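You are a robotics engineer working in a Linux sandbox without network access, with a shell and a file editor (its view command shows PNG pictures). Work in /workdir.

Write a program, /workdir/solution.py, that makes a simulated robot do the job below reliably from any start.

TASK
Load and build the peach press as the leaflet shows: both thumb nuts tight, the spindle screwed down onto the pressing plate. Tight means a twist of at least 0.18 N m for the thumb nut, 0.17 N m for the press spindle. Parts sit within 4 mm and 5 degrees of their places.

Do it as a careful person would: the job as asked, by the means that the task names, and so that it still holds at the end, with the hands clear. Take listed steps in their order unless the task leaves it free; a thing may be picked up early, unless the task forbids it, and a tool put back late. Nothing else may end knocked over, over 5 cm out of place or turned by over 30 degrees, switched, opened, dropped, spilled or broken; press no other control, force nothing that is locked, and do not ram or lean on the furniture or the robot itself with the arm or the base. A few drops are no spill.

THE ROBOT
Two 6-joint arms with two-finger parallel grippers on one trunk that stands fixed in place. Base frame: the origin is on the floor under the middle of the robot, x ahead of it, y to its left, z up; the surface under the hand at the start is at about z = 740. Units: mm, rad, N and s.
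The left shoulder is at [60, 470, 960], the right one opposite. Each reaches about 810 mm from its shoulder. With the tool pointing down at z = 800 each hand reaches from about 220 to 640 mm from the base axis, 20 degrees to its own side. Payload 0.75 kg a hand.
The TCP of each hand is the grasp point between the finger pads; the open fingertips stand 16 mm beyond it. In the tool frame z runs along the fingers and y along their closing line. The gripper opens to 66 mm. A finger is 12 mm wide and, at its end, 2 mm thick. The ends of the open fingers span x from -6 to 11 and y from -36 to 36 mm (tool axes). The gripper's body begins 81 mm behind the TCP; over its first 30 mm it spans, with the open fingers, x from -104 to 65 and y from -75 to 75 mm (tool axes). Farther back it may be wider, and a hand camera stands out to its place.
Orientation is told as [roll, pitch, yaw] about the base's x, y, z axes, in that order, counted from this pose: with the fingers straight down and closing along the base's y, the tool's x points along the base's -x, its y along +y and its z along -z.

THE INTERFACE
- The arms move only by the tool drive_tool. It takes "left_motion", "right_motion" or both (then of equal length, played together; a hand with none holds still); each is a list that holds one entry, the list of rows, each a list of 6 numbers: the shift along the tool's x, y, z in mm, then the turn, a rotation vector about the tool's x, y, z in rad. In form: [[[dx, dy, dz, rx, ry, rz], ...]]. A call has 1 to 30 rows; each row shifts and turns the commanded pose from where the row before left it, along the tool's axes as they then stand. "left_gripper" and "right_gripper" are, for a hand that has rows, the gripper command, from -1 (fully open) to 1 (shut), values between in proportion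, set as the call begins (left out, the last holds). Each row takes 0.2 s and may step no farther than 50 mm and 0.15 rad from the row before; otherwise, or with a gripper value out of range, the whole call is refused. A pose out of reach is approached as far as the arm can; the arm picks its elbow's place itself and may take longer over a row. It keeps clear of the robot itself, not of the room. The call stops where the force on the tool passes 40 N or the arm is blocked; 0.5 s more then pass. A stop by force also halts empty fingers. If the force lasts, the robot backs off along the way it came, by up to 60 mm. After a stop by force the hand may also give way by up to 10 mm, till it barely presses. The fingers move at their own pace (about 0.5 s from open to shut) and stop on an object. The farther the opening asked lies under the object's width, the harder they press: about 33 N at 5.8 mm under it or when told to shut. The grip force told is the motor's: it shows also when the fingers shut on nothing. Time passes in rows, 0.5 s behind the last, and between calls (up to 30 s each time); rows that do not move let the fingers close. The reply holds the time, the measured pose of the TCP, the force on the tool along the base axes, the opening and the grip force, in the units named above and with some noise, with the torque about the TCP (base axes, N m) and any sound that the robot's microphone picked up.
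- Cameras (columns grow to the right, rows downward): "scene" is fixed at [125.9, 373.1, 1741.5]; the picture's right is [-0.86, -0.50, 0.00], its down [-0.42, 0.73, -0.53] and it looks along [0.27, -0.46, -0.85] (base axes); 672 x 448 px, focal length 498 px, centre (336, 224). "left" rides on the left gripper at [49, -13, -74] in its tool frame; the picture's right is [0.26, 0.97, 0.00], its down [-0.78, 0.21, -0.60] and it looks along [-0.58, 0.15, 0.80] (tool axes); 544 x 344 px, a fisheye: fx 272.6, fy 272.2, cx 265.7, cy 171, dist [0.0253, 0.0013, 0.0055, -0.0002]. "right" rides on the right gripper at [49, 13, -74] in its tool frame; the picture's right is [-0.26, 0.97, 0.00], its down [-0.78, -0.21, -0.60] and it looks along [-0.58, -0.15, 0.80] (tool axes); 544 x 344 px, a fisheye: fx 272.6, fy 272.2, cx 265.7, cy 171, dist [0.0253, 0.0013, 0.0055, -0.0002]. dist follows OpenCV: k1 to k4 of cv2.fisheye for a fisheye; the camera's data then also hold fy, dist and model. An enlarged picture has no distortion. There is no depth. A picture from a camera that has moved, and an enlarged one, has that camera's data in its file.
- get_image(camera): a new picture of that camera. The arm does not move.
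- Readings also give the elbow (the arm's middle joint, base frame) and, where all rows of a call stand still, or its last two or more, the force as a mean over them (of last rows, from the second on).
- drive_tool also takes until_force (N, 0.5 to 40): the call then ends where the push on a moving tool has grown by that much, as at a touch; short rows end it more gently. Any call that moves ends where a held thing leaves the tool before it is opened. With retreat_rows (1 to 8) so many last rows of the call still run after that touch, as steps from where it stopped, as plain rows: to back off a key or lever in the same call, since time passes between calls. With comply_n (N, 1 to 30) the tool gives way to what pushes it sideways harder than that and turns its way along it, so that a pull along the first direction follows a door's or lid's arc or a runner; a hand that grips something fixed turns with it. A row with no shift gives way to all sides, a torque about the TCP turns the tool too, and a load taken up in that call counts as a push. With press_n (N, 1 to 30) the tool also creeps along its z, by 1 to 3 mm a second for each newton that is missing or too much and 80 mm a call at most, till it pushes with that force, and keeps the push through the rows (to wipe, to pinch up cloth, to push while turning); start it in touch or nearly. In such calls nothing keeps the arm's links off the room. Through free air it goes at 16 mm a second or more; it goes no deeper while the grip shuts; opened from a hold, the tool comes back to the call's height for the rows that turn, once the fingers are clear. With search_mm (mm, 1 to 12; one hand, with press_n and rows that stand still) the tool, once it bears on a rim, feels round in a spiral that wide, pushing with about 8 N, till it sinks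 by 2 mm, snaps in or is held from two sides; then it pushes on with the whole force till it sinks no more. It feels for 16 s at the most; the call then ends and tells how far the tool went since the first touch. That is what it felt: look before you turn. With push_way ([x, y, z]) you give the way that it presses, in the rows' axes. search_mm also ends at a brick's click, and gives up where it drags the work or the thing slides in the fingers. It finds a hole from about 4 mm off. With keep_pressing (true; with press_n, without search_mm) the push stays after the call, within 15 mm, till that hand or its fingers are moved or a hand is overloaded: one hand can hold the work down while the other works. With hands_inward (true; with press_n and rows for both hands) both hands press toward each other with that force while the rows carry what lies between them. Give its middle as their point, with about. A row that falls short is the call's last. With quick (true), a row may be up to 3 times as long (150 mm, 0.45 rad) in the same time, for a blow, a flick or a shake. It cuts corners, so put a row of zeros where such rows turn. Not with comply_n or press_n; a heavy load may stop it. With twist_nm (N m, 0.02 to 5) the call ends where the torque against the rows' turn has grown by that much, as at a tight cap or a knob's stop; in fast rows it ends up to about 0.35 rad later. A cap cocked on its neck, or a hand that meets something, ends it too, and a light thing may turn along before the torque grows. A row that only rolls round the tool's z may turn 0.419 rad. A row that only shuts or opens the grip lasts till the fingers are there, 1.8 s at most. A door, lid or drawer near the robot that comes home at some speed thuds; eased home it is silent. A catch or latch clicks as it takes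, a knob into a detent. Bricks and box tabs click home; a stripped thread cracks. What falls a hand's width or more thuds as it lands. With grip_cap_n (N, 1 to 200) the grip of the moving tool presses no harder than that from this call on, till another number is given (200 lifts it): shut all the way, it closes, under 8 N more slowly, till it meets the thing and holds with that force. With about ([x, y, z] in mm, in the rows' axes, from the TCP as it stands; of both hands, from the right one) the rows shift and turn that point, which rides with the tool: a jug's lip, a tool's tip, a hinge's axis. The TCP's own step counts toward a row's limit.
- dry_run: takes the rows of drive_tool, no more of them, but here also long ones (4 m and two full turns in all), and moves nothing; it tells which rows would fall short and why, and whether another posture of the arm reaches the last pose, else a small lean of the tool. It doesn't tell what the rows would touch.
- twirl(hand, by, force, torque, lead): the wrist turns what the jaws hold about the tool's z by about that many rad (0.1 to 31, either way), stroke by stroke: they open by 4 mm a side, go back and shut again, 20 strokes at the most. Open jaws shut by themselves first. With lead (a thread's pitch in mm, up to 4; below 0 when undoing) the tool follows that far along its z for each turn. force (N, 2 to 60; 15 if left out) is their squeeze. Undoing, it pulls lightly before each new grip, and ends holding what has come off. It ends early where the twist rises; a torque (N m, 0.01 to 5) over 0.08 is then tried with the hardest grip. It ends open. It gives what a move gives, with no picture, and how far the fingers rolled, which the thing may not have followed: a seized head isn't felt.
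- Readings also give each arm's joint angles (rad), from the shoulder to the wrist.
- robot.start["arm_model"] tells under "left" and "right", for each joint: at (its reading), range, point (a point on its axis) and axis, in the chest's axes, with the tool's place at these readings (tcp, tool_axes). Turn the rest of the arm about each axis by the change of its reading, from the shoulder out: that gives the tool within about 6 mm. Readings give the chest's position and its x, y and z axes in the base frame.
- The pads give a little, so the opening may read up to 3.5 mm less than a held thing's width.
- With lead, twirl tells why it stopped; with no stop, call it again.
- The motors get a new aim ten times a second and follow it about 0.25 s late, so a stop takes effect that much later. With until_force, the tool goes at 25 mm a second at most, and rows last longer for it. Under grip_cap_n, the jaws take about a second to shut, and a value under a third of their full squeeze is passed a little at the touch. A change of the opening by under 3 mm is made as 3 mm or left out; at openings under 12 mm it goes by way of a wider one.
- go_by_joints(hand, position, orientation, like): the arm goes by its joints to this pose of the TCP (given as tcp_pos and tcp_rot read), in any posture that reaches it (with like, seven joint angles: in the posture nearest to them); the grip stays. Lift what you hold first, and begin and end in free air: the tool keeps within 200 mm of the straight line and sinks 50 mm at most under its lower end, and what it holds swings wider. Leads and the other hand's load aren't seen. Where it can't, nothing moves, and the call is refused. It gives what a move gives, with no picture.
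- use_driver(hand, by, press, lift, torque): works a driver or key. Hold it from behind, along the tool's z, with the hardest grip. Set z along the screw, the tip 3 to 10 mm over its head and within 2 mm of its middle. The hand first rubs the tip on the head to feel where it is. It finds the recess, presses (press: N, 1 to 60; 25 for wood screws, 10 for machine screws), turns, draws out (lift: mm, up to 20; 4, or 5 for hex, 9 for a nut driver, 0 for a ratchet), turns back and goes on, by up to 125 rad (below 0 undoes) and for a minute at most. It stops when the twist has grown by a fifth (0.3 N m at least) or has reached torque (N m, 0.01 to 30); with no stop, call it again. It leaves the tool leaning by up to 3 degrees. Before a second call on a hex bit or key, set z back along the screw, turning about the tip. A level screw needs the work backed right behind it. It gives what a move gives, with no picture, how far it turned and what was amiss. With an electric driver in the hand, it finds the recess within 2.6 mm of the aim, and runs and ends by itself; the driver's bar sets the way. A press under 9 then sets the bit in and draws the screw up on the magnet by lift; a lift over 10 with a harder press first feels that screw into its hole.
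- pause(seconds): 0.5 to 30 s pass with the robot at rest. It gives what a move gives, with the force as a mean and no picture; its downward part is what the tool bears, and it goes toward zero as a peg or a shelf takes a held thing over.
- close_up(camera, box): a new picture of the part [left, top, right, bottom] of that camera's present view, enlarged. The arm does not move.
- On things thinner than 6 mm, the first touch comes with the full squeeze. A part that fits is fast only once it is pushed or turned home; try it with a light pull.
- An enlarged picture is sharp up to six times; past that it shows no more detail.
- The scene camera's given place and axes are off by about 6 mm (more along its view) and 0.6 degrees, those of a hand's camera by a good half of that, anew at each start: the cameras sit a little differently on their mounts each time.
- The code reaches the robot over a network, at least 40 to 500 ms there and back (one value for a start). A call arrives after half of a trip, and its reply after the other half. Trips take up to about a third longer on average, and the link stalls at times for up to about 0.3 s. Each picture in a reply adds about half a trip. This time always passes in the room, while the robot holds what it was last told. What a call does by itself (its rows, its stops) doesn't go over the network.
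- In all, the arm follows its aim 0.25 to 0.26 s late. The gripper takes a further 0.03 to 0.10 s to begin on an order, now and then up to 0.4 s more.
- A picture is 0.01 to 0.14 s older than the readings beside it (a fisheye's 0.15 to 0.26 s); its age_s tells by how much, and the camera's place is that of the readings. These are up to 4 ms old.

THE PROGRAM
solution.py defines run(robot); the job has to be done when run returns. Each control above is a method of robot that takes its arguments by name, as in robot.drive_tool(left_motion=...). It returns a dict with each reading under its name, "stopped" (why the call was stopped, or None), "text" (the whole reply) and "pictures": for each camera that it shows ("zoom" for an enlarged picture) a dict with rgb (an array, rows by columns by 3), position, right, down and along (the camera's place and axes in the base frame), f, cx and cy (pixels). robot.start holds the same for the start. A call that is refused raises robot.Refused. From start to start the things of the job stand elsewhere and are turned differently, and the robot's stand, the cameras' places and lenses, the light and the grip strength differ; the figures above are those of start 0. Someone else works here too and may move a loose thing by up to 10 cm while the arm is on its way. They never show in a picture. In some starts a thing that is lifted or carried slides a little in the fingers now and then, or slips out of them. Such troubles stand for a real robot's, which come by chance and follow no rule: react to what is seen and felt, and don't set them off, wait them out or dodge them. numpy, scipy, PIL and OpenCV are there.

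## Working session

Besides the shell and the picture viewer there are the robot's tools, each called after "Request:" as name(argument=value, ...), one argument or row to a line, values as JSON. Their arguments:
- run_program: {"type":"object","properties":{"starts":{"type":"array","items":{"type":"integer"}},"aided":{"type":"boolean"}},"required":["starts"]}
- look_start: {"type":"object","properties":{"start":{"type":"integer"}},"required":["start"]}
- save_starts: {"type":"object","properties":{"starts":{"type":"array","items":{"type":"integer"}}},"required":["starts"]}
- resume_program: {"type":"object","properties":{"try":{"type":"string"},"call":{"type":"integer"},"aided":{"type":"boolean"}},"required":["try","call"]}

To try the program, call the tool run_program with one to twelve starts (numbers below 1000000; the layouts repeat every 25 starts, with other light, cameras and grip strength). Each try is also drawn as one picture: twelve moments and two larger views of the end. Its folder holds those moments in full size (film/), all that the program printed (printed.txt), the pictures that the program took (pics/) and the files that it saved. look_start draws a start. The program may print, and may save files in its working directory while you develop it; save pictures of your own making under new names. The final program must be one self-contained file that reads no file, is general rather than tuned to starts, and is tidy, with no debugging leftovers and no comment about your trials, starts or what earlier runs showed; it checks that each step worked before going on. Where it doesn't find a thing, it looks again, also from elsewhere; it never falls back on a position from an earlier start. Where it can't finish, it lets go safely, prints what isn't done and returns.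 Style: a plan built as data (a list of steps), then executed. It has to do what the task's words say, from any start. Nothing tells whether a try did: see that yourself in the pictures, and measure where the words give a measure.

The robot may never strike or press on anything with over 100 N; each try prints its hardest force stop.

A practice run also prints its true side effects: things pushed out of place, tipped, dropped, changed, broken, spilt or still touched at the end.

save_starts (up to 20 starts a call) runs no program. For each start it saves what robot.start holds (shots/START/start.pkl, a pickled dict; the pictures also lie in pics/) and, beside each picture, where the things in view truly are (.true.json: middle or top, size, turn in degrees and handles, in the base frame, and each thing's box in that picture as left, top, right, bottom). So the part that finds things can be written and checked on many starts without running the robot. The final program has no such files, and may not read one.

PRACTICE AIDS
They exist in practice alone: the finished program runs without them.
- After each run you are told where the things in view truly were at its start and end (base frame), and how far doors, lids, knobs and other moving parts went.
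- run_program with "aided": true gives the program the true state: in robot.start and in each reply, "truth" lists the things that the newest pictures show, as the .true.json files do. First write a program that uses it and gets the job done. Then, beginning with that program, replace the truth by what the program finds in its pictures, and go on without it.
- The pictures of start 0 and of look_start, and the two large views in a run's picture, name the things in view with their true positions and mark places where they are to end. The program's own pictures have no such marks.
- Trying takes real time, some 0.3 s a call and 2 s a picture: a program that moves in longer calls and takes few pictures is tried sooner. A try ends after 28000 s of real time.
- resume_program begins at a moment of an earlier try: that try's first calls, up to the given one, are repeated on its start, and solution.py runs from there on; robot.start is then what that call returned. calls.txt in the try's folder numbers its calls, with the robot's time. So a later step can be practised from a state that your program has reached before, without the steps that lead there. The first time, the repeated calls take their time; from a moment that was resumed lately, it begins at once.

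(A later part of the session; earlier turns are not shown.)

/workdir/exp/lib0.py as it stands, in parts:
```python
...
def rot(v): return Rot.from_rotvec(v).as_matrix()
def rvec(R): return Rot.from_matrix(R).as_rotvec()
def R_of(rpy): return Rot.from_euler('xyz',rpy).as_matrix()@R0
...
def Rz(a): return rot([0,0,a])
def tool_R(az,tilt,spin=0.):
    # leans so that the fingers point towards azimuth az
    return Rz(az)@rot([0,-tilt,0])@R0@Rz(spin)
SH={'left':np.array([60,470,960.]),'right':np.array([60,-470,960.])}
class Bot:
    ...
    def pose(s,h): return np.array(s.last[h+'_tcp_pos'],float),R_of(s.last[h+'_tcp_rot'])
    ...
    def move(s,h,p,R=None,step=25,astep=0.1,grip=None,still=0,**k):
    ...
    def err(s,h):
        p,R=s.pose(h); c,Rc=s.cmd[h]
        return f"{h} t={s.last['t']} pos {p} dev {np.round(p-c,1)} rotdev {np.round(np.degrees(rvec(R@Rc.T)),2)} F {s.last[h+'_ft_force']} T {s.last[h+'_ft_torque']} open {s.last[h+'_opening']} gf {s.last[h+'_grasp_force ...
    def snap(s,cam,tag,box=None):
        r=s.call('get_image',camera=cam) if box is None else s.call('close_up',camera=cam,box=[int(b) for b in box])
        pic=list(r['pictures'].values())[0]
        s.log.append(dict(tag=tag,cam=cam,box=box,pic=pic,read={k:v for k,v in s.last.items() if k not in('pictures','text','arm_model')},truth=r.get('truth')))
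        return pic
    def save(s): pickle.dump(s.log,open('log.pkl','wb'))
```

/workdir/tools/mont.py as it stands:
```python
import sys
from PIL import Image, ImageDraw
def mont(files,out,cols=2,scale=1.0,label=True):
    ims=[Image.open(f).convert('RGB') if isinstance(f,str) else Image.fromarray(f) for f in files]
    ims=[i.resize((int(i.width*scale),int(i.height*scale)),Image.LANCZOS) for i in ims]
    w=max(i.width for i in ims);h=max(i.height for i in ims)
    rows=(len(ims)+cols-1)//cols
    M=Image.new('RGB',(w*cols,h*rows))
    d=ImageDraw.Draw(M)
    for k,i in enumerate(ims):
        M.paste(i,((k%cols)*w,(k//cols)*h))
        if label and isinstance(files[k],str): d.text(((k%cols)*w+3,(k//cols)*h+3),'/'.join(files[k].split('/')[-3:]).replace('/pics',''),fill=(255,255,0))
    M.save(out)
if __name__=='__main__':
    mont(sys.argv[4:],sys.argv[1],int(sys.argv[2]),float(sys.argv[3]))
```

```bash
cd /workdir; cut -c1-330 runs/003_start0/printed.txt | grep -v "^left_\|^chest" | head -70; ls runs/003_start0/pics | head -40; python3 tools/mont.py tmp/m.png 3 1.0 $(ls runs/003_start0/pics/*.png | tail -6)
```

```text
dict_keys(['stopped', 'text', 't', 'left_tcp_pos', 'left_tcp_rot', 'left_ft_force', 'left_ft_torque', 'left_opening', 'left_grasp_force', 'left_joint angles', 'left_elbow', 'right_tcp_pos', 'right_tcp_rot', 'right_ft_force', 'right_ft_torque', 'right_opening', 'right_grasp_force', 'right_joint angles', 'right_elbow', "right join
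t: 1.1
right_tcp_pos: [423.5, -368.3, 1029.7]
right_tcp_rot: [-0.005, 0.01, 0.002]
right_ft_force: [4.0, 1.4, 3.8]
right_ft_torque: [-0.05, 0.18, -0.02]
right_opening: 66.0
right_grasp_force: 0.0
right_joint angles: [0.274, 0.072, 0.0, 1.585, -0.002, 1.497, 0.272]
right_elbow: [138.1, -447.9, 1254.9]
right joints allow a turn about the tool's z of: [2.793, -3.316]
right t=1.1 pos [ 423.5 -368.3 1029.7] dev [-0.5  1.  -0.9] rotdev [-0.11 -0.    0.  ] F [4.0, 1.4, 3.8] T [-0.05, 0.18, -0.02] open 66.0 gf 0.0 dt 0.5
t: 2.9
right_tcp_pos: [423.3, -368.4, 1028.5]
right_tcp_rot: [-0.005, 0.01, 0.002]
right_ft_force: [2.9, 1.1, 1.8]
right_mean force: [3.38, 0.47, 2.64]
right_ft_torque: [-0.04, 0.2, -0.02]
right_opening: 66.0
right_grasp_force: 0.0
right_joint angles: [0.274, 0.072, 0.0, 1.588, -0.002, 1.494, 0.272]
right_elbow: [138.1, -447.9, 1254.9]
right t=2.9 pos [ 423.3 -368.4 1028.5] dev [-0.7  0.9 -2.1] rotdev [-0.11 -0.    0.  ] F [2.9, 1.1, 1.8] T [-0.04, 0.2, -0.02] open 66.0 gf 0.0 dt 0.7
right t=3.9 pos [ 423.2 -368.4 1028.3] dev [-0.8  0.9 -2.3] rotdev [-0.11 -0.    0.  ] F [1.4, 0.5, 2.1] T [0.03, 0.14, 0.01] open 66.0 gf 0.0 dt 0.4
right t=4.9 pos [ 423.2 -368.4 1028.2] dev [-0.8  0.9 -2.4] rotdev [-0.11 -0.    0.  ] F [2.6, 0.8, 1.4] T [0.01, 0.19, 0.02] open 66.0 gf 0.0 dt 0.4
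right t=5.9 pos [ 423.1 -368.4 1028.2] dev [-0.9  0.9 -2.4] rotdev [-0.11 -0.    0.  ] F [2.1, 1.1, 1.8] T [0.02, 0.17, 0.02] open 66.0 gf 0.0 dt 0.4
[1, 0, 0] right t=6.9 pos [ 423.1 -368.4 1028.1] dev [-1.9  0.9 -2.5] rotdev [-0.11 -0.    0.  ] F [-3.6, -1.4, -2.4] T [0.05, -0.02, -0.01] open 66.0 gf 0.1 dt 0.5
[1, 0, 0] right t=7.9 pos [ 424.2 -367.9 1029.7] dev [-1.8  1.4 -0.9] rotdev [-0.11 -0.17  0.  ] F [-7.6, -2.7, -5.1] T [0.13, -0.22, 0.01] open 66.0 gf 0.1 dt 0.4
[1, 0, 0] right t=8.9 pos [ 424.6 -367.9 1030.1] dev [-2.4  1.4 -0.5] rotdev [-0.11 -0.29  0.  ] F [-7.3, -2.4, -4.6] T [0.07, -0.24, -0.06] open 66.0 gf 0.1 dt 0.4
[1, 0, 0] right t=9.9 pos [ 426.7 -368.4 1031.8] dev [-1.3  0.9  1.2] rotdev [ 0.   -0.46  0.  ] F [-7.9, -1.4, -4.0] T [0.11, -0.24, -0.03] open 66.0 gf 0.0 dt 0.4
[-1, 0, 0] right t=10.9 pos [ 426.9 -368.4 1031.9] dev [-0.1  0.9  1.3] rotdev [ 0.   -0.46  0.  ] F [-3.6, -0.6, -2.0] T [0.11, -0.18, 0.0] open 66.0 gf 0.1 dt 0.4
[-1, 0, 0] right t=11.9 pos [ 426.6 -368.5 1032. ] dev [0.6 0.8 1.4] rotdev [ 0.  -0.4  0. ] F [-3.6, -0.6, -2.5] T [0.14, -0.22, -0.02] open 66.0 gf 0.1 dt 0.6
[-1, 0, 0] right t=13.0 pos [ 426.6 -368.6 1032. ] dev [1.6 0.7 1.4] rotdev [-0.11 -0.4   0.  ] F [3.8, 1.3, 2.8] T [0.04, 0.07, 0.02] open 66.0 gf 0.0 dt 0.4
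[-1, 0, 0] right t=14.0 pos [ 426.4 -368.6 1031.7] dev [2.4 0.7 1.1] rotdev [-0.11 -0.29  0.  ] F [4.5, 1.0, 3.1] T [0.02, 0.04, -0.02] open 66.0 gf 0.1 dt 0.4
[0, 0, 1] right t=15.0 pos [ 426.1 -368.3 1031.1] dev [ 2.1  1.  -0.5] rotdev [-0.11 -0.17  0.  ] F [4.6, 0.7, 3.2] T [0.05, 0.02, 0.04] open 66.0 gf 0.0 dt 0.4
[0, 0, 1] right t=16.0 pos [ 425.8 -368.  1031. ] dev [ 1.8  1.3 -1.6] rotdev [-0.06 -0.17  0.  ] F [0.0, 0.5, -0.9] T [0.04, -0.25, -0.01] open 66.0 gf 0.0 dt 0.4
[0, 0, 1] right t=17.0 pos [ 425.1 -368.4 1031.1] dev [ 1.1  0.9 -2.5] rotdev [-0.06  0.06  0.  ] F [1.9, 1.8, -1.1] T [0.06, -0.26, -0.02] open 66.0 gf 0.2 dt 0.6
[0, 0, 1] right t=18.0 pos [ 424.2 -368.8 1031.3] dev [ 0.2  0.5 -3.3] rotdev [-0.12  0.23  0.  ] F [0.1, 0.2, -1.6] T [0.02, -0.23, -0.04] open 66.0 gf 0.1 dt 0.5
[0, 1, 0] right t=19.0 pos [ 424.2 -368.8 1031.5] dev [ 0.2 -0.5 -3.1] rotdev [-0.12  0.23  0.  ] F [0.6, 0.2, -1.6] T [0.02, -0.29, 0.04] open 66.0 gf 0.1 dt 0.5
[0, 1, 0] right t=20.0 pos [ 423.9 -367.8 1031.4] dev [-0.1 -0.5 -3.2] rotdev [-0.12  0.23  0.  ] F [-2.0, -0.7, -4.0] T [0.03, -0.25, 0.05] open 66.0 gf 0.2 dt 0.5
[0, 1, 0] right t=21.0 pos [ 423.9 -367.7 1031.7] dev [-0.1 -1.4 -2.9] rotdev [-0.12  0.23  0.06] F [-2.8, -0.5, -3.4] T [0.1, -0.25, 0.04] open 66.0 gf 0.0 dt 0.4
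[0, 100, 0] right t=22.6 pos [ 423.  -268.  1037.7] dev [-1.  -1.7  3.1] rotdev [ 0.   -0.46  0.  ] F [-8.6, -4.3, -5.0] T [0.11, -0.21, 0.03] open 66.0 gf 0.0 dt 0.9
[0, -100, 0] right t=24.2 pos [ 425.9 -364.7 1029.2] dev [ 1.9  1.6 -5.4] rotdev [-0.29  1.03  0.01] F [8.9, 2.1, 2.9] T [-0.08, 0.21, -0.04] open 66.0 gf 0.0 dt 0.7
[100, 0, 0] right t=25.8 pos [ 525.1 -365.4 1037. ] dev [1.1 0.9 2.4] rotdev [ 0.06 -0.17 -0.  ] F [-11.5, -1.4, -4.4] T [-0.01, -0.19, -0.02] open 66.0 gf 0.0 dt 0.7
[-100, 0, 0] right t=27.4 pos [ 429.4 -365.5 1032.2] dev [ 5.4  0.8 -2.4] rotdev [-0.23  0.92  0.  ] F [8.9, 2.2, 2.3] T [-0.12, 0.21, 0.02] open 66.0 gf 0.1 dt 0.7
[0, 0, 100] right t=29.0 pos [ 422.7 -367.2 1137.3] dev [-1.3 -0.9  2.7] rotdev [ 0.06 -0.34 -0.  ] F [-8.4, -2.9, -6.1] T [0.02, -0.22, 0.03] open 66.0 gf 0.0 dt 0.8
[0, 0, -100] right t=30.6 pos [ 425.  -366.4 1028.9] dev [ 1.  -0.1 -5.7] rotdev [-0.35  1.03  0.01] F [10.0, 2.4, 2.7] T [-0.08, 0.19, 0.03] open 66.0 gf 0.2 dt 0.7
dict_keys(['stopped', 'text', 'taken', 'pictures']) taken 0.8199257850646973 {'position': array([ 378.1, -352.1, 1103.9]), 'right': array([ 0.253 ,  0.9674, -0.0144]), 'down': array([ 0.7925, -0.1987,  0.5767]), 'along': array([ 0.5549, -0.1573, -0.8169]), 'f': 272.6, 'cx': 265.7, 'cy': 171.0, 'fy': 272.2, 'dist': array([ 0.0253
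dict_keys(['stopped', 'text', '0.47 times; it has an f, cx and cy of its own', 'pictures']) 0.47 times; it has an f, cx and cy of its own 0.797640323638916 {'position': array([ 378. , -352.1, 1103.8]), 'right': array([ 0.253 ,  0.9674, -0.0143]), 'down': array([ 0.7924, -0.1987,  0.5768]), 'along': array([ 0.555 , -0.1572, -0.81
dict_keys(['stopped', 'text', '1.90 times; it has an f, cx and cy of its own', 'pictures']) 1.90 times; it has an f, cx and cy of its own 0.8119604587554932 {'position': array([ 378. , -352.1, 1103.8]), 'right': array([ 0.2529,  0.9674, -0.0143]), 'down': array([ 0.7924, -0.1987,  0.5768]), 'along': array([ 0.555 , -0.1572, -0.8
{'stopped': None, 'text': 'right hand would fall short: row 1 (row 1: the arm is stretched; short by 137.0 mm and 0.0 rad; no clear posture reaches the last pose from here)', 'right hand would fall short': 'row 1 (row 1: the arm is stretched; short by 137.0 mm and 0.0 rad; no clear posture reaches the last pose from here)', 'pic
t: 33.5
right_tcp_pos: [446.5, -303.4, 994.7]
right_tcp_rot: [-0.004, 0.026, 0.291]
right_ft_force: [-8.0, -2.6, -2.3]
right_ft_torque: [-0.09, 0.2, 0.0]
right_opening: 66.0
right_grasp_force: 0.1
right_joint angles: [0.407, 0.241, 0.0, 1.473, 0.0, 1.456, 0.115]
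right_elbow: [179.1, -419.1, 1237.0]
right t=34.5 pos [ 447.9 -302.3  994.3] dev [-2.1 -2.3 -5.7] rotdev [-0.46  1.12 -0.29] F [-4.1, -1.0, 0.0] T [-0.13, 0.19, 0.0] open 66.0 gf 0.1 dt 0.5
right t=35.9 pos [ 448.1 -302.1  994.4] dev [-1.9 -2.1 -5.6] rotdev [-0.43  1.01 -0.17] F [-5.5, -3.4, -2.0] T [0.03, -0.12, 0.03] open 0.0 gf 26.0 dt 0.6
right t=38.0 pos [ 448.4 -301.8  994.6] dev [-1.6 -1.8 -5.4] rotdev [-0.43  1.01 -0.17] F [-7.1, -2.0, -2.1] T [-0.02, -0.08, 0.02] open 33.0 gf 0.1 dt 0.5
000_left.json
000_left.png
000_right.json
000_right.png
000_scene.json
000_scene.png
032_right.json
032_right.png
033_zoom.json
033_zoom.png
034_zoom.json
034_zoom.png
040_right.json
040_right.png
041_zoom.json
041_zoom.png
043_right.json
043_right.png
```

View /workdir/tmp/m.png

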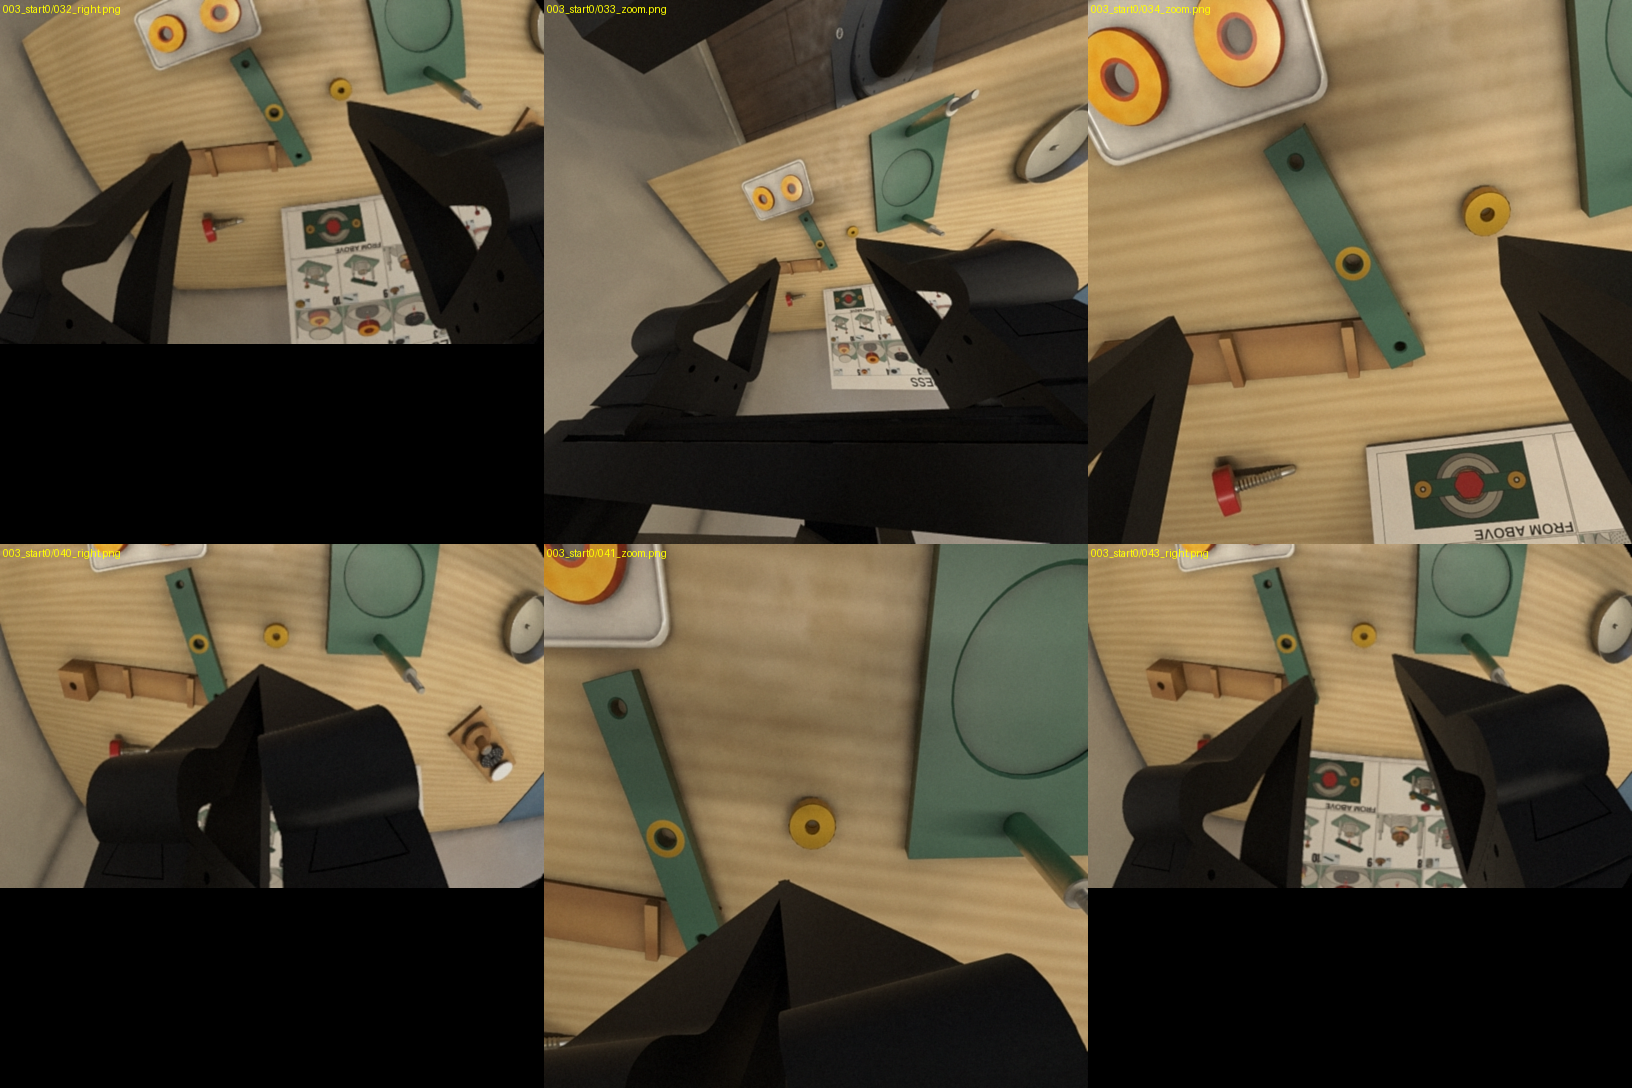

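```bash
cd /workdir && cat >> exp/lib0.py <<'EOF'
SGN={'left':-1,'right':1}
QLO=np.array([-3.054,-1.815,0.035,-3.054,-1.8326,-3.054]);QHI=np.array([3.054,1.2217,3.106,3.054,2.199,3.054])
def Ry(a): return rot([0,a,0])
LT=199.75
def fk(h,q):
    s=SGN[h];A=Rz(s*q[0]);E=SH[h]+A@Ry(q[1])@[60,0,300.];B=A@Ry(q[1]+q[2]);W=E+B@[0,0,300.]
    R=B@Rz(s*q[3])@Ry(q[4])@Rz(s*q[5]); return W+LT*R[:,2],R
def ik(h,p,R,flip=False):
    s=SGN[h];W=p-LT*R[:,2]-SH[h];a=np.arctan2(W[1],W[0]);r=np.hypot(W[0],W[1]);d=np.linalg.norm(W);L=np.hypot(60,300)
    c=(d*d-L*L-9e4)/(2*L*300)
    if abs(c)>1: return None
    e=np.arccos(c);u=np.arctan2(r,W[2])-np.arctan2(300*np.sin(e),L+300*np.cos(e));o=np.arctan2(60,300)
    q1=u-o;q2=e+o;M=(Rz(a)@Ry(q1+q2)).T@R
    q4=np.arccos(np.clip(M[2,2],-1,1));q3=np.arctan2(M[1,2],M[0,2]);q5=np.arctan2(M[2,1],-M[2,0])
    q=np.array([s*a,q1,q2,s*q3,q4,s*q5])
    return q if (q>=QLO).all() and (q<=QHI).all() else None
def q7(q): return [q[0],q[1],0.,q[2],q[3],q[4],q[5]]
def q6(q): return np.array([q[0],q[1],q[3],q[4],q[5],q[6]])
def cam_of(pic): return np.array(pic['position'],float),np.array([pic['right'],pic['down'],pic['along']],float).T
def project(pic,X,pose=None):
    c,C=cam_of(pic) if pose is None else pose
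    Y=(np.asarray(X,float)-c)@C
    if pic.get('model')=='fisheye':
        r=np.hypot(Y[...,0],Y[...,1])+1e-9;t=np.arctan2(r,Y[...,2]);k=pic['dist']
        td=t*(1+k[0]*t**2+k[1]*t**4+k[2]*t**6+k[3]*t**8)
        return np.stack([pic['cx']+pic['f']*td*Y[...,0]/r,pic['cy']+pic['fy']*td*Y[...,1]/r],-1)
    return np.stack([pic['cx']+pic['f']*Y[...,0]/Y[...,2],pic['cy']+pic['f']*Y[...,1]/Y[...,2]],-1)
def mount(start,h):
    p=np.array(start[h+'_tcp_pos']);R=R_of(start[h+'_tcp_rot']);c,C=cam_of(start['pictures'][h])
    return R.T@(c-p),R.T@C
def zoom_on(b,h,X,rad,tag):
    pic=b.r.start['pictures'][h]
    if h=='scene': pose=cam_of(pic)
    else:
        m,M=mount(b.r.start,h);p,R=b.pose(h);pose=(p+R@m,R@M)
    uv=project(pic,X,pose);w=pic['f']*rad/np.linalg.norm(pose[0]-X);H,W=pic['rgb'].shape[:2]
    box=[max(0,uv[0]-w),max(0,uv[1]-w),min(W,uv[0]+w),min(H,uv[1]+w)]
    if box[2]-box[0]<8 or box[3]-box[1]<8: print('out of view',tag);return None
    return b.snap(h,tag,box)
def look_pose(b,h,X,dist,R,up=0.28):
    m,M=mount(b.r.start,h);d=R@M@np.array([0,-np.sin(up),np.cos(up)])
    return np.array(X)-d*dist-R@m
EOF
cat > /tmp/t.py <<'EOF'
exec(open('exp/lib0.py').read())
for s in range(0,20,3):
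    st=pickle.load(open(f'shots/{s}/start.pkl','rb'))
    for h in SH:
        a=st['arm_model'][h];q=q6(a['at']);p,R=fk(h,q)
        m,M=mount(st,h);pic=st['pictures'][h]
        print(s,h,np.round(p-[0,0,960]-a['tcp'],2),np.round(rvec(R@np.array(a['tool_axes'])),4),np.round(ik(h,p,R)-q,5).max(),np.round(m,1),np.round(M[:,2],3),np.round(M[:,0],3),pic['f'],pic['cx'],pic['cy'],pic['rgb'].shape,st['chest position'])
    pic=st['pictures']['scene'];print('   scene',pic['position'],pic['f'],pic['rgb'].shape, pic.get('dist'))
EOF
python3 /tmp/t.py
```

```text
0 left [ 0.1  -0.28 -0.36] [ 0.0001  0.0009 -0.0008] 0.0 [ 50.2 -12.1 -74.7] [-0.576  0.152  0.803] [0.256 0.967 0.   ] 272.6 265.7 171.0 (344, 544, 3) [0.1, -0.1, 960.1]
0 right [ 0.31  0.06 -0.02] [-0.      0.0008  0.0008] 0.0 [ 48.7  13.8 -74.6] [-0.576 -0.153  0.803] [-0.256  0.967  0.   ] 272.6 265.7 171.0 (344, 544, 3) [0.1, -0.1, 960.1]
   scene [ 125.9  373.1 1741.5] 498.4 (448, 672, 3) None
3 left [ 0.18 -0.34 -0.22] [-0.      0.0007 -0.0007] 0.0 [ 48.7 -14.1 -74.6] [-0.576  0.153  0.803] [ 0.256  0.967 -0.   ] 272.6 265.7 171.0 (344, 544, 3) [0.1, -0.1, 960.0]
3 right [ 0.36  0.16 -0.1 ] [0.0001 0.0009 0.0007] 0.0 [ 49.2  12.9 -74.3] [-0.577 -0.154  0.802] [-0.256  0.967  0.001] 272.6 265.7 171.0 (344, 544, 3) [0.1, -0.1, 960.0]
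   scene [-264.   735.5 1726.2] 615.4 (448, 672, 3) None
6 left [ 0.14 -0.3  -0.19] [-0.      0.0009 -0.0008] 0.0 [ 49.2 -13.7 -74.8] [-0.577  0.153  0.802] [0.256 0.967 0.   ] 272.6 265.7 171.0 (344, 544, 3) [0.2, 0.1, 960.0]
6 right [ 0.17  0.31 -0.08] [0.     0.0008 0.0008] 0.0 [ 49.   12.9 -74.4] [-0.576 -0.152  0.803] [-0.256  0.967 -0.001] 272.6 265.7 171.0 (344, 544, 3) [0.2, 0.1, 960.0]
   scene [-269.3 1072.2 2134.1] 615.4 (448, 672, 3) None
9 left [ 0.24 -0.35 -0.14] [-0.      0.0008 -0.0007] 0.0 [ 47.7 -13.6 -74.5] [-0.578  0.153  0.801] [0.256 0.967 0.   ] 272.6 265.7 171.0 (344, 544, 3) [-0.1, -0.0, 960.0]
9 right [ 0.31  0.17 -0.03] [-0.      0.0008  0.0008] 0.0 [ 48.7  12.7 -74.5] [-0.578 -0.153  0.801] [-0.255  0.967  0.   ] 272.6 265.7 171.0 (344, 544, 3) [-0.1, -0.0, 960.0]
   scene [-360.5 1270.9 1764.3] 615.4 (448, 672, 3) None
12 left [ 0.19 -0.32 -0.18] [-0.0001  0.0008 -0.0007] 0.0 [ 49.1 -13.5 -75. ] [-0.578  0.152  0.802] [0.256 0.967 0.002] 272.6 265.7 171.0 (344, 544, 3) [-0.0, -0.1, 960.1]
12 right [ 0.21  0.37 -0.02] [0.0001 0.0007 0.0008] 0.0 [ 49.1  13.2 -74.3] [-0.578 -0.154  0.802] [-0.258  0.966  0.001] 272.6 265.7 171.0 (344, 544, 3) [-0.0, -0.1, 960.1]
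   scene [  90.6  650.4 2001.5] 615.4 (448, 672, 3) None
15 left [ 0.2  -0.25 -0.12] [ 0.0001  0.0008 -0.0008] -0.0 [ 47.8 -13.9 -74.8] [-0.576  0.152  0.803] [0.257 0.966 0.001] 272.6 265.7 171.0 (344, 544, 3) [0.0, -0.0, 960.0]
15 right [ 0.21  0.36 -0.09] [-0.      0.0008  0.0008] 0.0 [ 48.9  12.5 -74.6] [-0.578 -0.154  0.802] [-0.256  0.967  0.001] 272.6 265.7 171.0 (344, 544, 3) [0.0, -0.0, 960.0]
   scene [-103.6 -193.  2186.8] 615.4 (448, 672, 3) None
18 left [ 0.18 -0.26 -0.23] [-0.0001  0.0007 -0.0008] -0.0 [ 47.4 -13.7 -74.9] [-0.577  0.152  0.803] [0.255 0.967 0.   ] 272.6 265.7 171.0 (344, 544, 3) [-0.1, -0.1, 959.9]
18 right [ 0.34  0.12 -0.14] [0.     0.0008 0.0008] 0.0 [ 48.5  12.4 -74.5] [-0.576 -0.154  0.803] [-0.257  0.966  0.001] 272.6 265.7 171.0 (344, 544, 3) [-0.1, -0.1, 959.9]
   scene [-168.1  536.4 1884.1] 615.4 (448, 672, 3) None
```

```bash
cd /workdir && cat > exp/e2.py <<'EOF'
def run(robot):
    b=Bot(robot)
    T={}
    for t in robot.start['truth']: T.setdefault(t['name'],np.array(t['centre']))
    def view(h,name,dist,daz,tilt,spin,rad,X=None,zmin=800):
        X=T[name] if X is None else np.array(X,float)
        az=np.arctan2(X[1]-SH[h][1],X[0]-SH[h][0])+daz
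        R=tool_R(az,tilt,spin);p=look_pose(b,h,X,dist,R)
        q=ik(h,p,R)
        if q is None or p[2]<zmin: print('skip',name,daz,tilt,spin,p);return
        c=b.cmd[h][0]
        if np.linalg.norm((c-p)[:2])>60 and min(c[2],p[2])<960:
            b.move(h,[c[0],c[1],max(c[2],980)])
            if ik(h,np.array([p[0],p[1],max(p[2],980)]),R) is not None: b.move(h,[p[0],p[1],max(p[2],980)],R)
        b.move(h,p,R,still=3)
        print(name,b.err(h))
        zoom_on(b,h,X,rad,name)
    b.move('left',[330,330,1050],tool_R(-0.4,0))
    b.snap('scene','scene')
    zoom_on(b,'scene',T['press base'],130,'press base')
    for daz,tilt,spin in [(0,0,0),(0,0.4,0),(0.5,0.5,0),(-0.5,0.5,0),(0,0,1),(0,0,2),(0,0,-1),(0,-0.3,0)]:
        view('right','press base',330,daz,tilt,spin,140,zmin=930)
    for n,rad in [('thumb nut',25),('cross bar',110),('peach ring',40)]:
        for tilt in (-0.2,0.5): view('right',n,200,0,tilt,0,rad)
    for daz,tilt in [(0,0.2),(0,0.6),(0.4,0.5)]: view('right','press spindle',230,daz,tilt,0,50)
    for daz,tilt in [(0,0.),(0,0.6)]: view('right','spindle rest',260,daz,tilt,0,140)
    b.move('right',[400,-400,1080],tool_R(0.2,0))
    for n,rad in [('juice pan',65),('press sleeve',55),('drain plate',40),('divider plate',40),('pressing plate',45)]:
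        for tilt in (0.,0.45,0.8): view('left',n,200,0,tilt,0,rad)
    b.save()
EOF
cat exp/lib0.py exp/e2.py > solution.py
```

```text
(no output)
```

Request:
run_program(
  starts=[0],
  aided=true,
)

```text
start 0: the program ran to its end; ended at 155 s after 88 calls; force stops 0; side effects: none; picture: runs/004_start0/film.png
truly, at the start (base frame, mm): press base middle [418.0, -176.0, 811.0], turned 6.0 degrees; juice pan middle [427.0, 89.0, 753.0], turned -103.0 degrees; drain plate middle [681.0, 151.0, 764.0], turned -122.0 degrees; press sleeve middle [486.0, 281.0, 773.0], turned 105.0 degrees; peach ring middle [375.0, -426.0, 752.0], turned -87.0 degrees; divider plate middle [725.0, 224.0, 762.0], turned -122.0 degrees; peach ring middle [379.0, -502.0, 752.0], turned -87.0 degrees; pressing plate middle [636.0, 79.0, 779.0], turned -122.0 degrees; cross bar middle [523.0, -391.0, 752.0], turned 16.0 degrees; thumb nut middle [508.0, -296.0, 748.0], turned 1.0 degrees; press spindle middle [729.0, -533.0, 756.0], turned 26.0 degrees; fruit dish middle [377.0, -464.0, 744.0], turned -87.0 degrees; spindle rest middle [593.0, -490.0, 760.0], turned -95.0 degrees; plate board middle [681.0, 151.0, 750.0], turned -122.0 degrees
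truly, at the end (base frame, mm): press base middle [418.0, -176.0, 811.0], turned 6.0 degrees; juice pan middle [427.0, 89.0, 753.0], turned -103.0 degrees; drain plate middle [681.0, 151.0, 764.0], turned -122.0 degrees; press sleeve middle [486.0, 281.0, 773.0], turned 105.0 degrees; peach ring middle [375.0, -426.0, 752.0], turned -87.0 degrees; divider plate middle [725.0, 224.0, 762.0], turned -122.0 degrees; peach ring middle [379.0, -502.0, 752.0], turned -87.0 degrees; pressing plate middle [636.0, 79.0, 779.0], turned -122.0 degrees; cross bar middle [523.0, -391.0, 752.0], turned 16.0 degrees; thumb nut middle [657.0, -182.0, 748.0], turned 39.0 degrees; thumb nut middle [508.0, -296.0, 748.0], turned 1.0 degrees; press spindle middle [729.0, -533.0, 756.0], turned 26.0 degrees; plate board middle [681.0, 151.0, 750.0], turned -122.0 degrees; fruit dish middle [377.0, -464.0, 744.0], turned -87.0 degrees; spindle rest middle [593.0, -490.0, 760.0], turned -95.0 degrees; leaflet middle [817.0, -213.0, 873.0], turned -91.0 degrees
.27, 0.01] open 66.0 gf 0.0 dt 1.0
press spindle right t=89.5 pos [ 635.6 -554.5  865. ] dev [-2.4 -0.  -0.5] rotdev [ 0.29 -0.09 -0.1 ] F [-10.4, 4.6, 0.9] T [-0.11, -0.2, -0.06] open 66.0 gf 0.1 dt 1.2
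spindle rest right t=96.2 pos [ 555.1 -480.5  932. ] dev [ 1.2 -1.6  3.1] rotdev [ 0.28 -0.13 -0.09] F [4.2, -1.2, 4.2] T [0.05, 0.27, -0.01] open 66.0 gf 0.0 dt 0.9
spindle rest right t=102.4 pos [ 469.  -476.2  884. ] dev [ 3.5 -0.6  6.9] rotdev [ 0.12 -0.64 -0.27] F [1.6, -0.6, 3.6] T [0.01, 0.25, -0.03] open 66.0 gf 0.1 dt 1.1
juice pan left t=112.1 pos [412.3  94.3 873.5] dev [ 1.8 -3.3  7.9] rotdev [-0.77 -0.19  0.29] F [1.2, -2.0, 3.4] T [0.18, 0.09, -0.02] open 66.0 gf 0.0 dt 1.4
juice pan left t=115.0 pos [374.7 132.6 839.5] dev [-3.1  1.  -7.2] rotdev [0.51 0.71 0.22] F [5.9, -6.9, -3.5] T [0.2, 0.12, -0.04] open 66.0 gf 0.0 dt 1.2
skip juice pan 0 0.8 0 [358.22496474 151.92064384 818.78852842]
press sleeve left t=122.1 pos [468.  281.5 890.4] dev [ 0.5 -1.3  4.8] rotdev [-1.01 -0.3  -0.09] F [1.5, -0.4, 3.3] T [0.16, 0.18, -0.04] open 66.0 gf 0.0 dt 1.0
press sleeve left t=125.0 pos [422.7 301.4 860.4] dev [-1.7 -0.5 -6.3] rotdev [-0.39  1.17  0.16] F [6.1, -2.8, -2.3] T [0.13, 0.19, -0.06] open 66.0 gf 0.1 dt 1.2
skip press sleeve 0 0.8 0 [398.57899923 313.3509122  838.78852842]
skip drain plate 0 0.0 0 [662.63928269 153.81945822 876.57032505]
drain plate left t=132.4 pos [623.8 174.  865.4] dev [ 3.2 -1.4  7.7] rotdev [-0.89 -0.39  0.47] F [2.2, -0.9, 3.2] T [0.16, 0.2, -0.01] open 66.0 gf 0.2 dt 1.2
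drain plate left t=135.1 pos [592.6 188.4 812.9] dev [ -3.    0.1 -16.9] rotdev [0.02 2.04 0.52] F [8.6, -6.1, -4.0] T [0.11, 0.16, -0.01] open 66.0 gf 0.0 dt 1.2
skip divider plate 0 0.0 0 [706.43366362 224.59702441 874.57032505]
divider plate left t=141.9 pos [662.7 238.4 861.9] dev [ 0.5 -2.6  6.2] rotdev [-0.91 -0.09  0.19] F [2.3, -0.5, 2.8] T [0.12, 0.2, 0.01] open 66.0 gf 0.0 dt 1.3
divider plate left t=144.6 pos [632.7 251.5 809.6] dev [ -3.    0.7 -18.2] rotdev [-0.22  1.9   0.49] F [10.6, -3.9, -4.5] T [0.13, 0.21, -0.03] open 66.0 gf 0.1 dt 1.1
skip pressing plate 0 0.0 0 [618.11802624  84.0299403  891.57032505]
pressing plate left t=151.8 pos [582.9 111.7 883. ] dev [ 3.8  1.2 10.3] rotdev [-1.11 -0.36  0.41] F [1.6, -0.6, 3.0] T [0.17, 0.18, -0.02] open 66.0 gf 0.1 dt 1.0
pressing plate left t=154.4 pos [555.  127.3 830.4] dev [ -0.7   0.9 -14.4] rotdev [0.54 1.84 0.49] F [9.0, -6.2, -4.2] T [0.15, 0.17, 0.01] open 66.0 gf 0.1 dt 1.1
```

```bash
cd /workdir; ls runs/004_start0 runs/004_start0/pics/*.png | tr '\n' ' '; python3 - <<'EOF'
import pickle,sys
sys.path.insert(0,'tools')
from mont import mont
L=pickle.load(open('runs/004_start0/log.pkl','rb'))
print([(i,l['tag']) for i,l in enumerate(L)])
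mont([l['pic']['rgb'] for l in L[1:10]],'tmp/m.png',3,0.85)
mont([l['pic']['rgb'] for l in L[10:22]],'tmp/m2.png',4,0.85)
mont([l['pic']['rgb'] for l in L[21:]],'tmp/m3.png',4,0.85)
EOF
```

```text
runs/004_start0/pics/000_left.png runs/004_start0/pics/000_right.png runs/004_start0/pics/000_scene.png runs/004_start0/pics/002_scene.png runs/004_start0/pics/003_zoom.png runs/004_start0/pics/005_zoom.png runs/004_start0/pics/008_zoom.png runs/004_start0/pics/010_zoom.png runs/004_start0/pics/013_zoom.png runs/004_start0/pics/015_zoom.png runs/004_start0/pics/018_zoom.png runs/004_start0/pics/022_zoom.png runs/004_start0/pics/027_zoom.png runs/004_start0/pics/032_zoom.png runs/004_start0/pics/038_zoom.png runs/004_start0/pics/043_zoom.png runs/004_start0/pics/048_zoom.png runs/004_start0/pics/053_zoom.png runs/004_start0/pics/057_zoom.png runs/004_start0/pics/059_zoom.png runs/004_start0/pics/062_zoom.png runs/004_start0/pics/067_zoom.png runs/004_start0/pics/072_zoom.png runs/004_start0/pics/078_zoom.png runs/004_start0/pics/080_zoom.png runs/004_start0/pics/085_zoom.png runs/004_start0/pics/088_zoom.png runs/004_start0/pics/093_zoom.png runs/004_start0/pics/095_zoom.png runs/004_start0/pics/100_zoom.png runs/004_start0/pics/102_zoom.png runs/004_start0/pics/107_zoom.png runs/004_start0/pics/109_zoom.png  runs/004_start0: calls.txt film film.png log.pkl pics printed.txt solution.py [(0, 'scene'), (1, 'press base'), (2, 'press base'), (3, 'press base'), (4, 'press base'), (5, 'press base'), (6, 'press base'), (7, 'press base'), (8, 'press base'), (9, 'thumb nut'), (10, 'thumb nut'), (11, 'cross bar'), (12, 'cross bar'), (13, 'peach ring'), (14, 'peach ring'), (15, 'press spindle'), (16, 'press spindle'), (17, 'press spindle'), (18, 'spindle rest'), (19, 'spindle rest'), (20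, 'juice pan'), (21, 'juice pan'), (22, 'press sleeve'), (23, 'press sleeve'), (24, 'drain plate'), (25, 'drain plate'), (26, 'divider plate'), (27, 'divider plate'), (28, 'pressing plate'), (29, 'pressing plate')]
```

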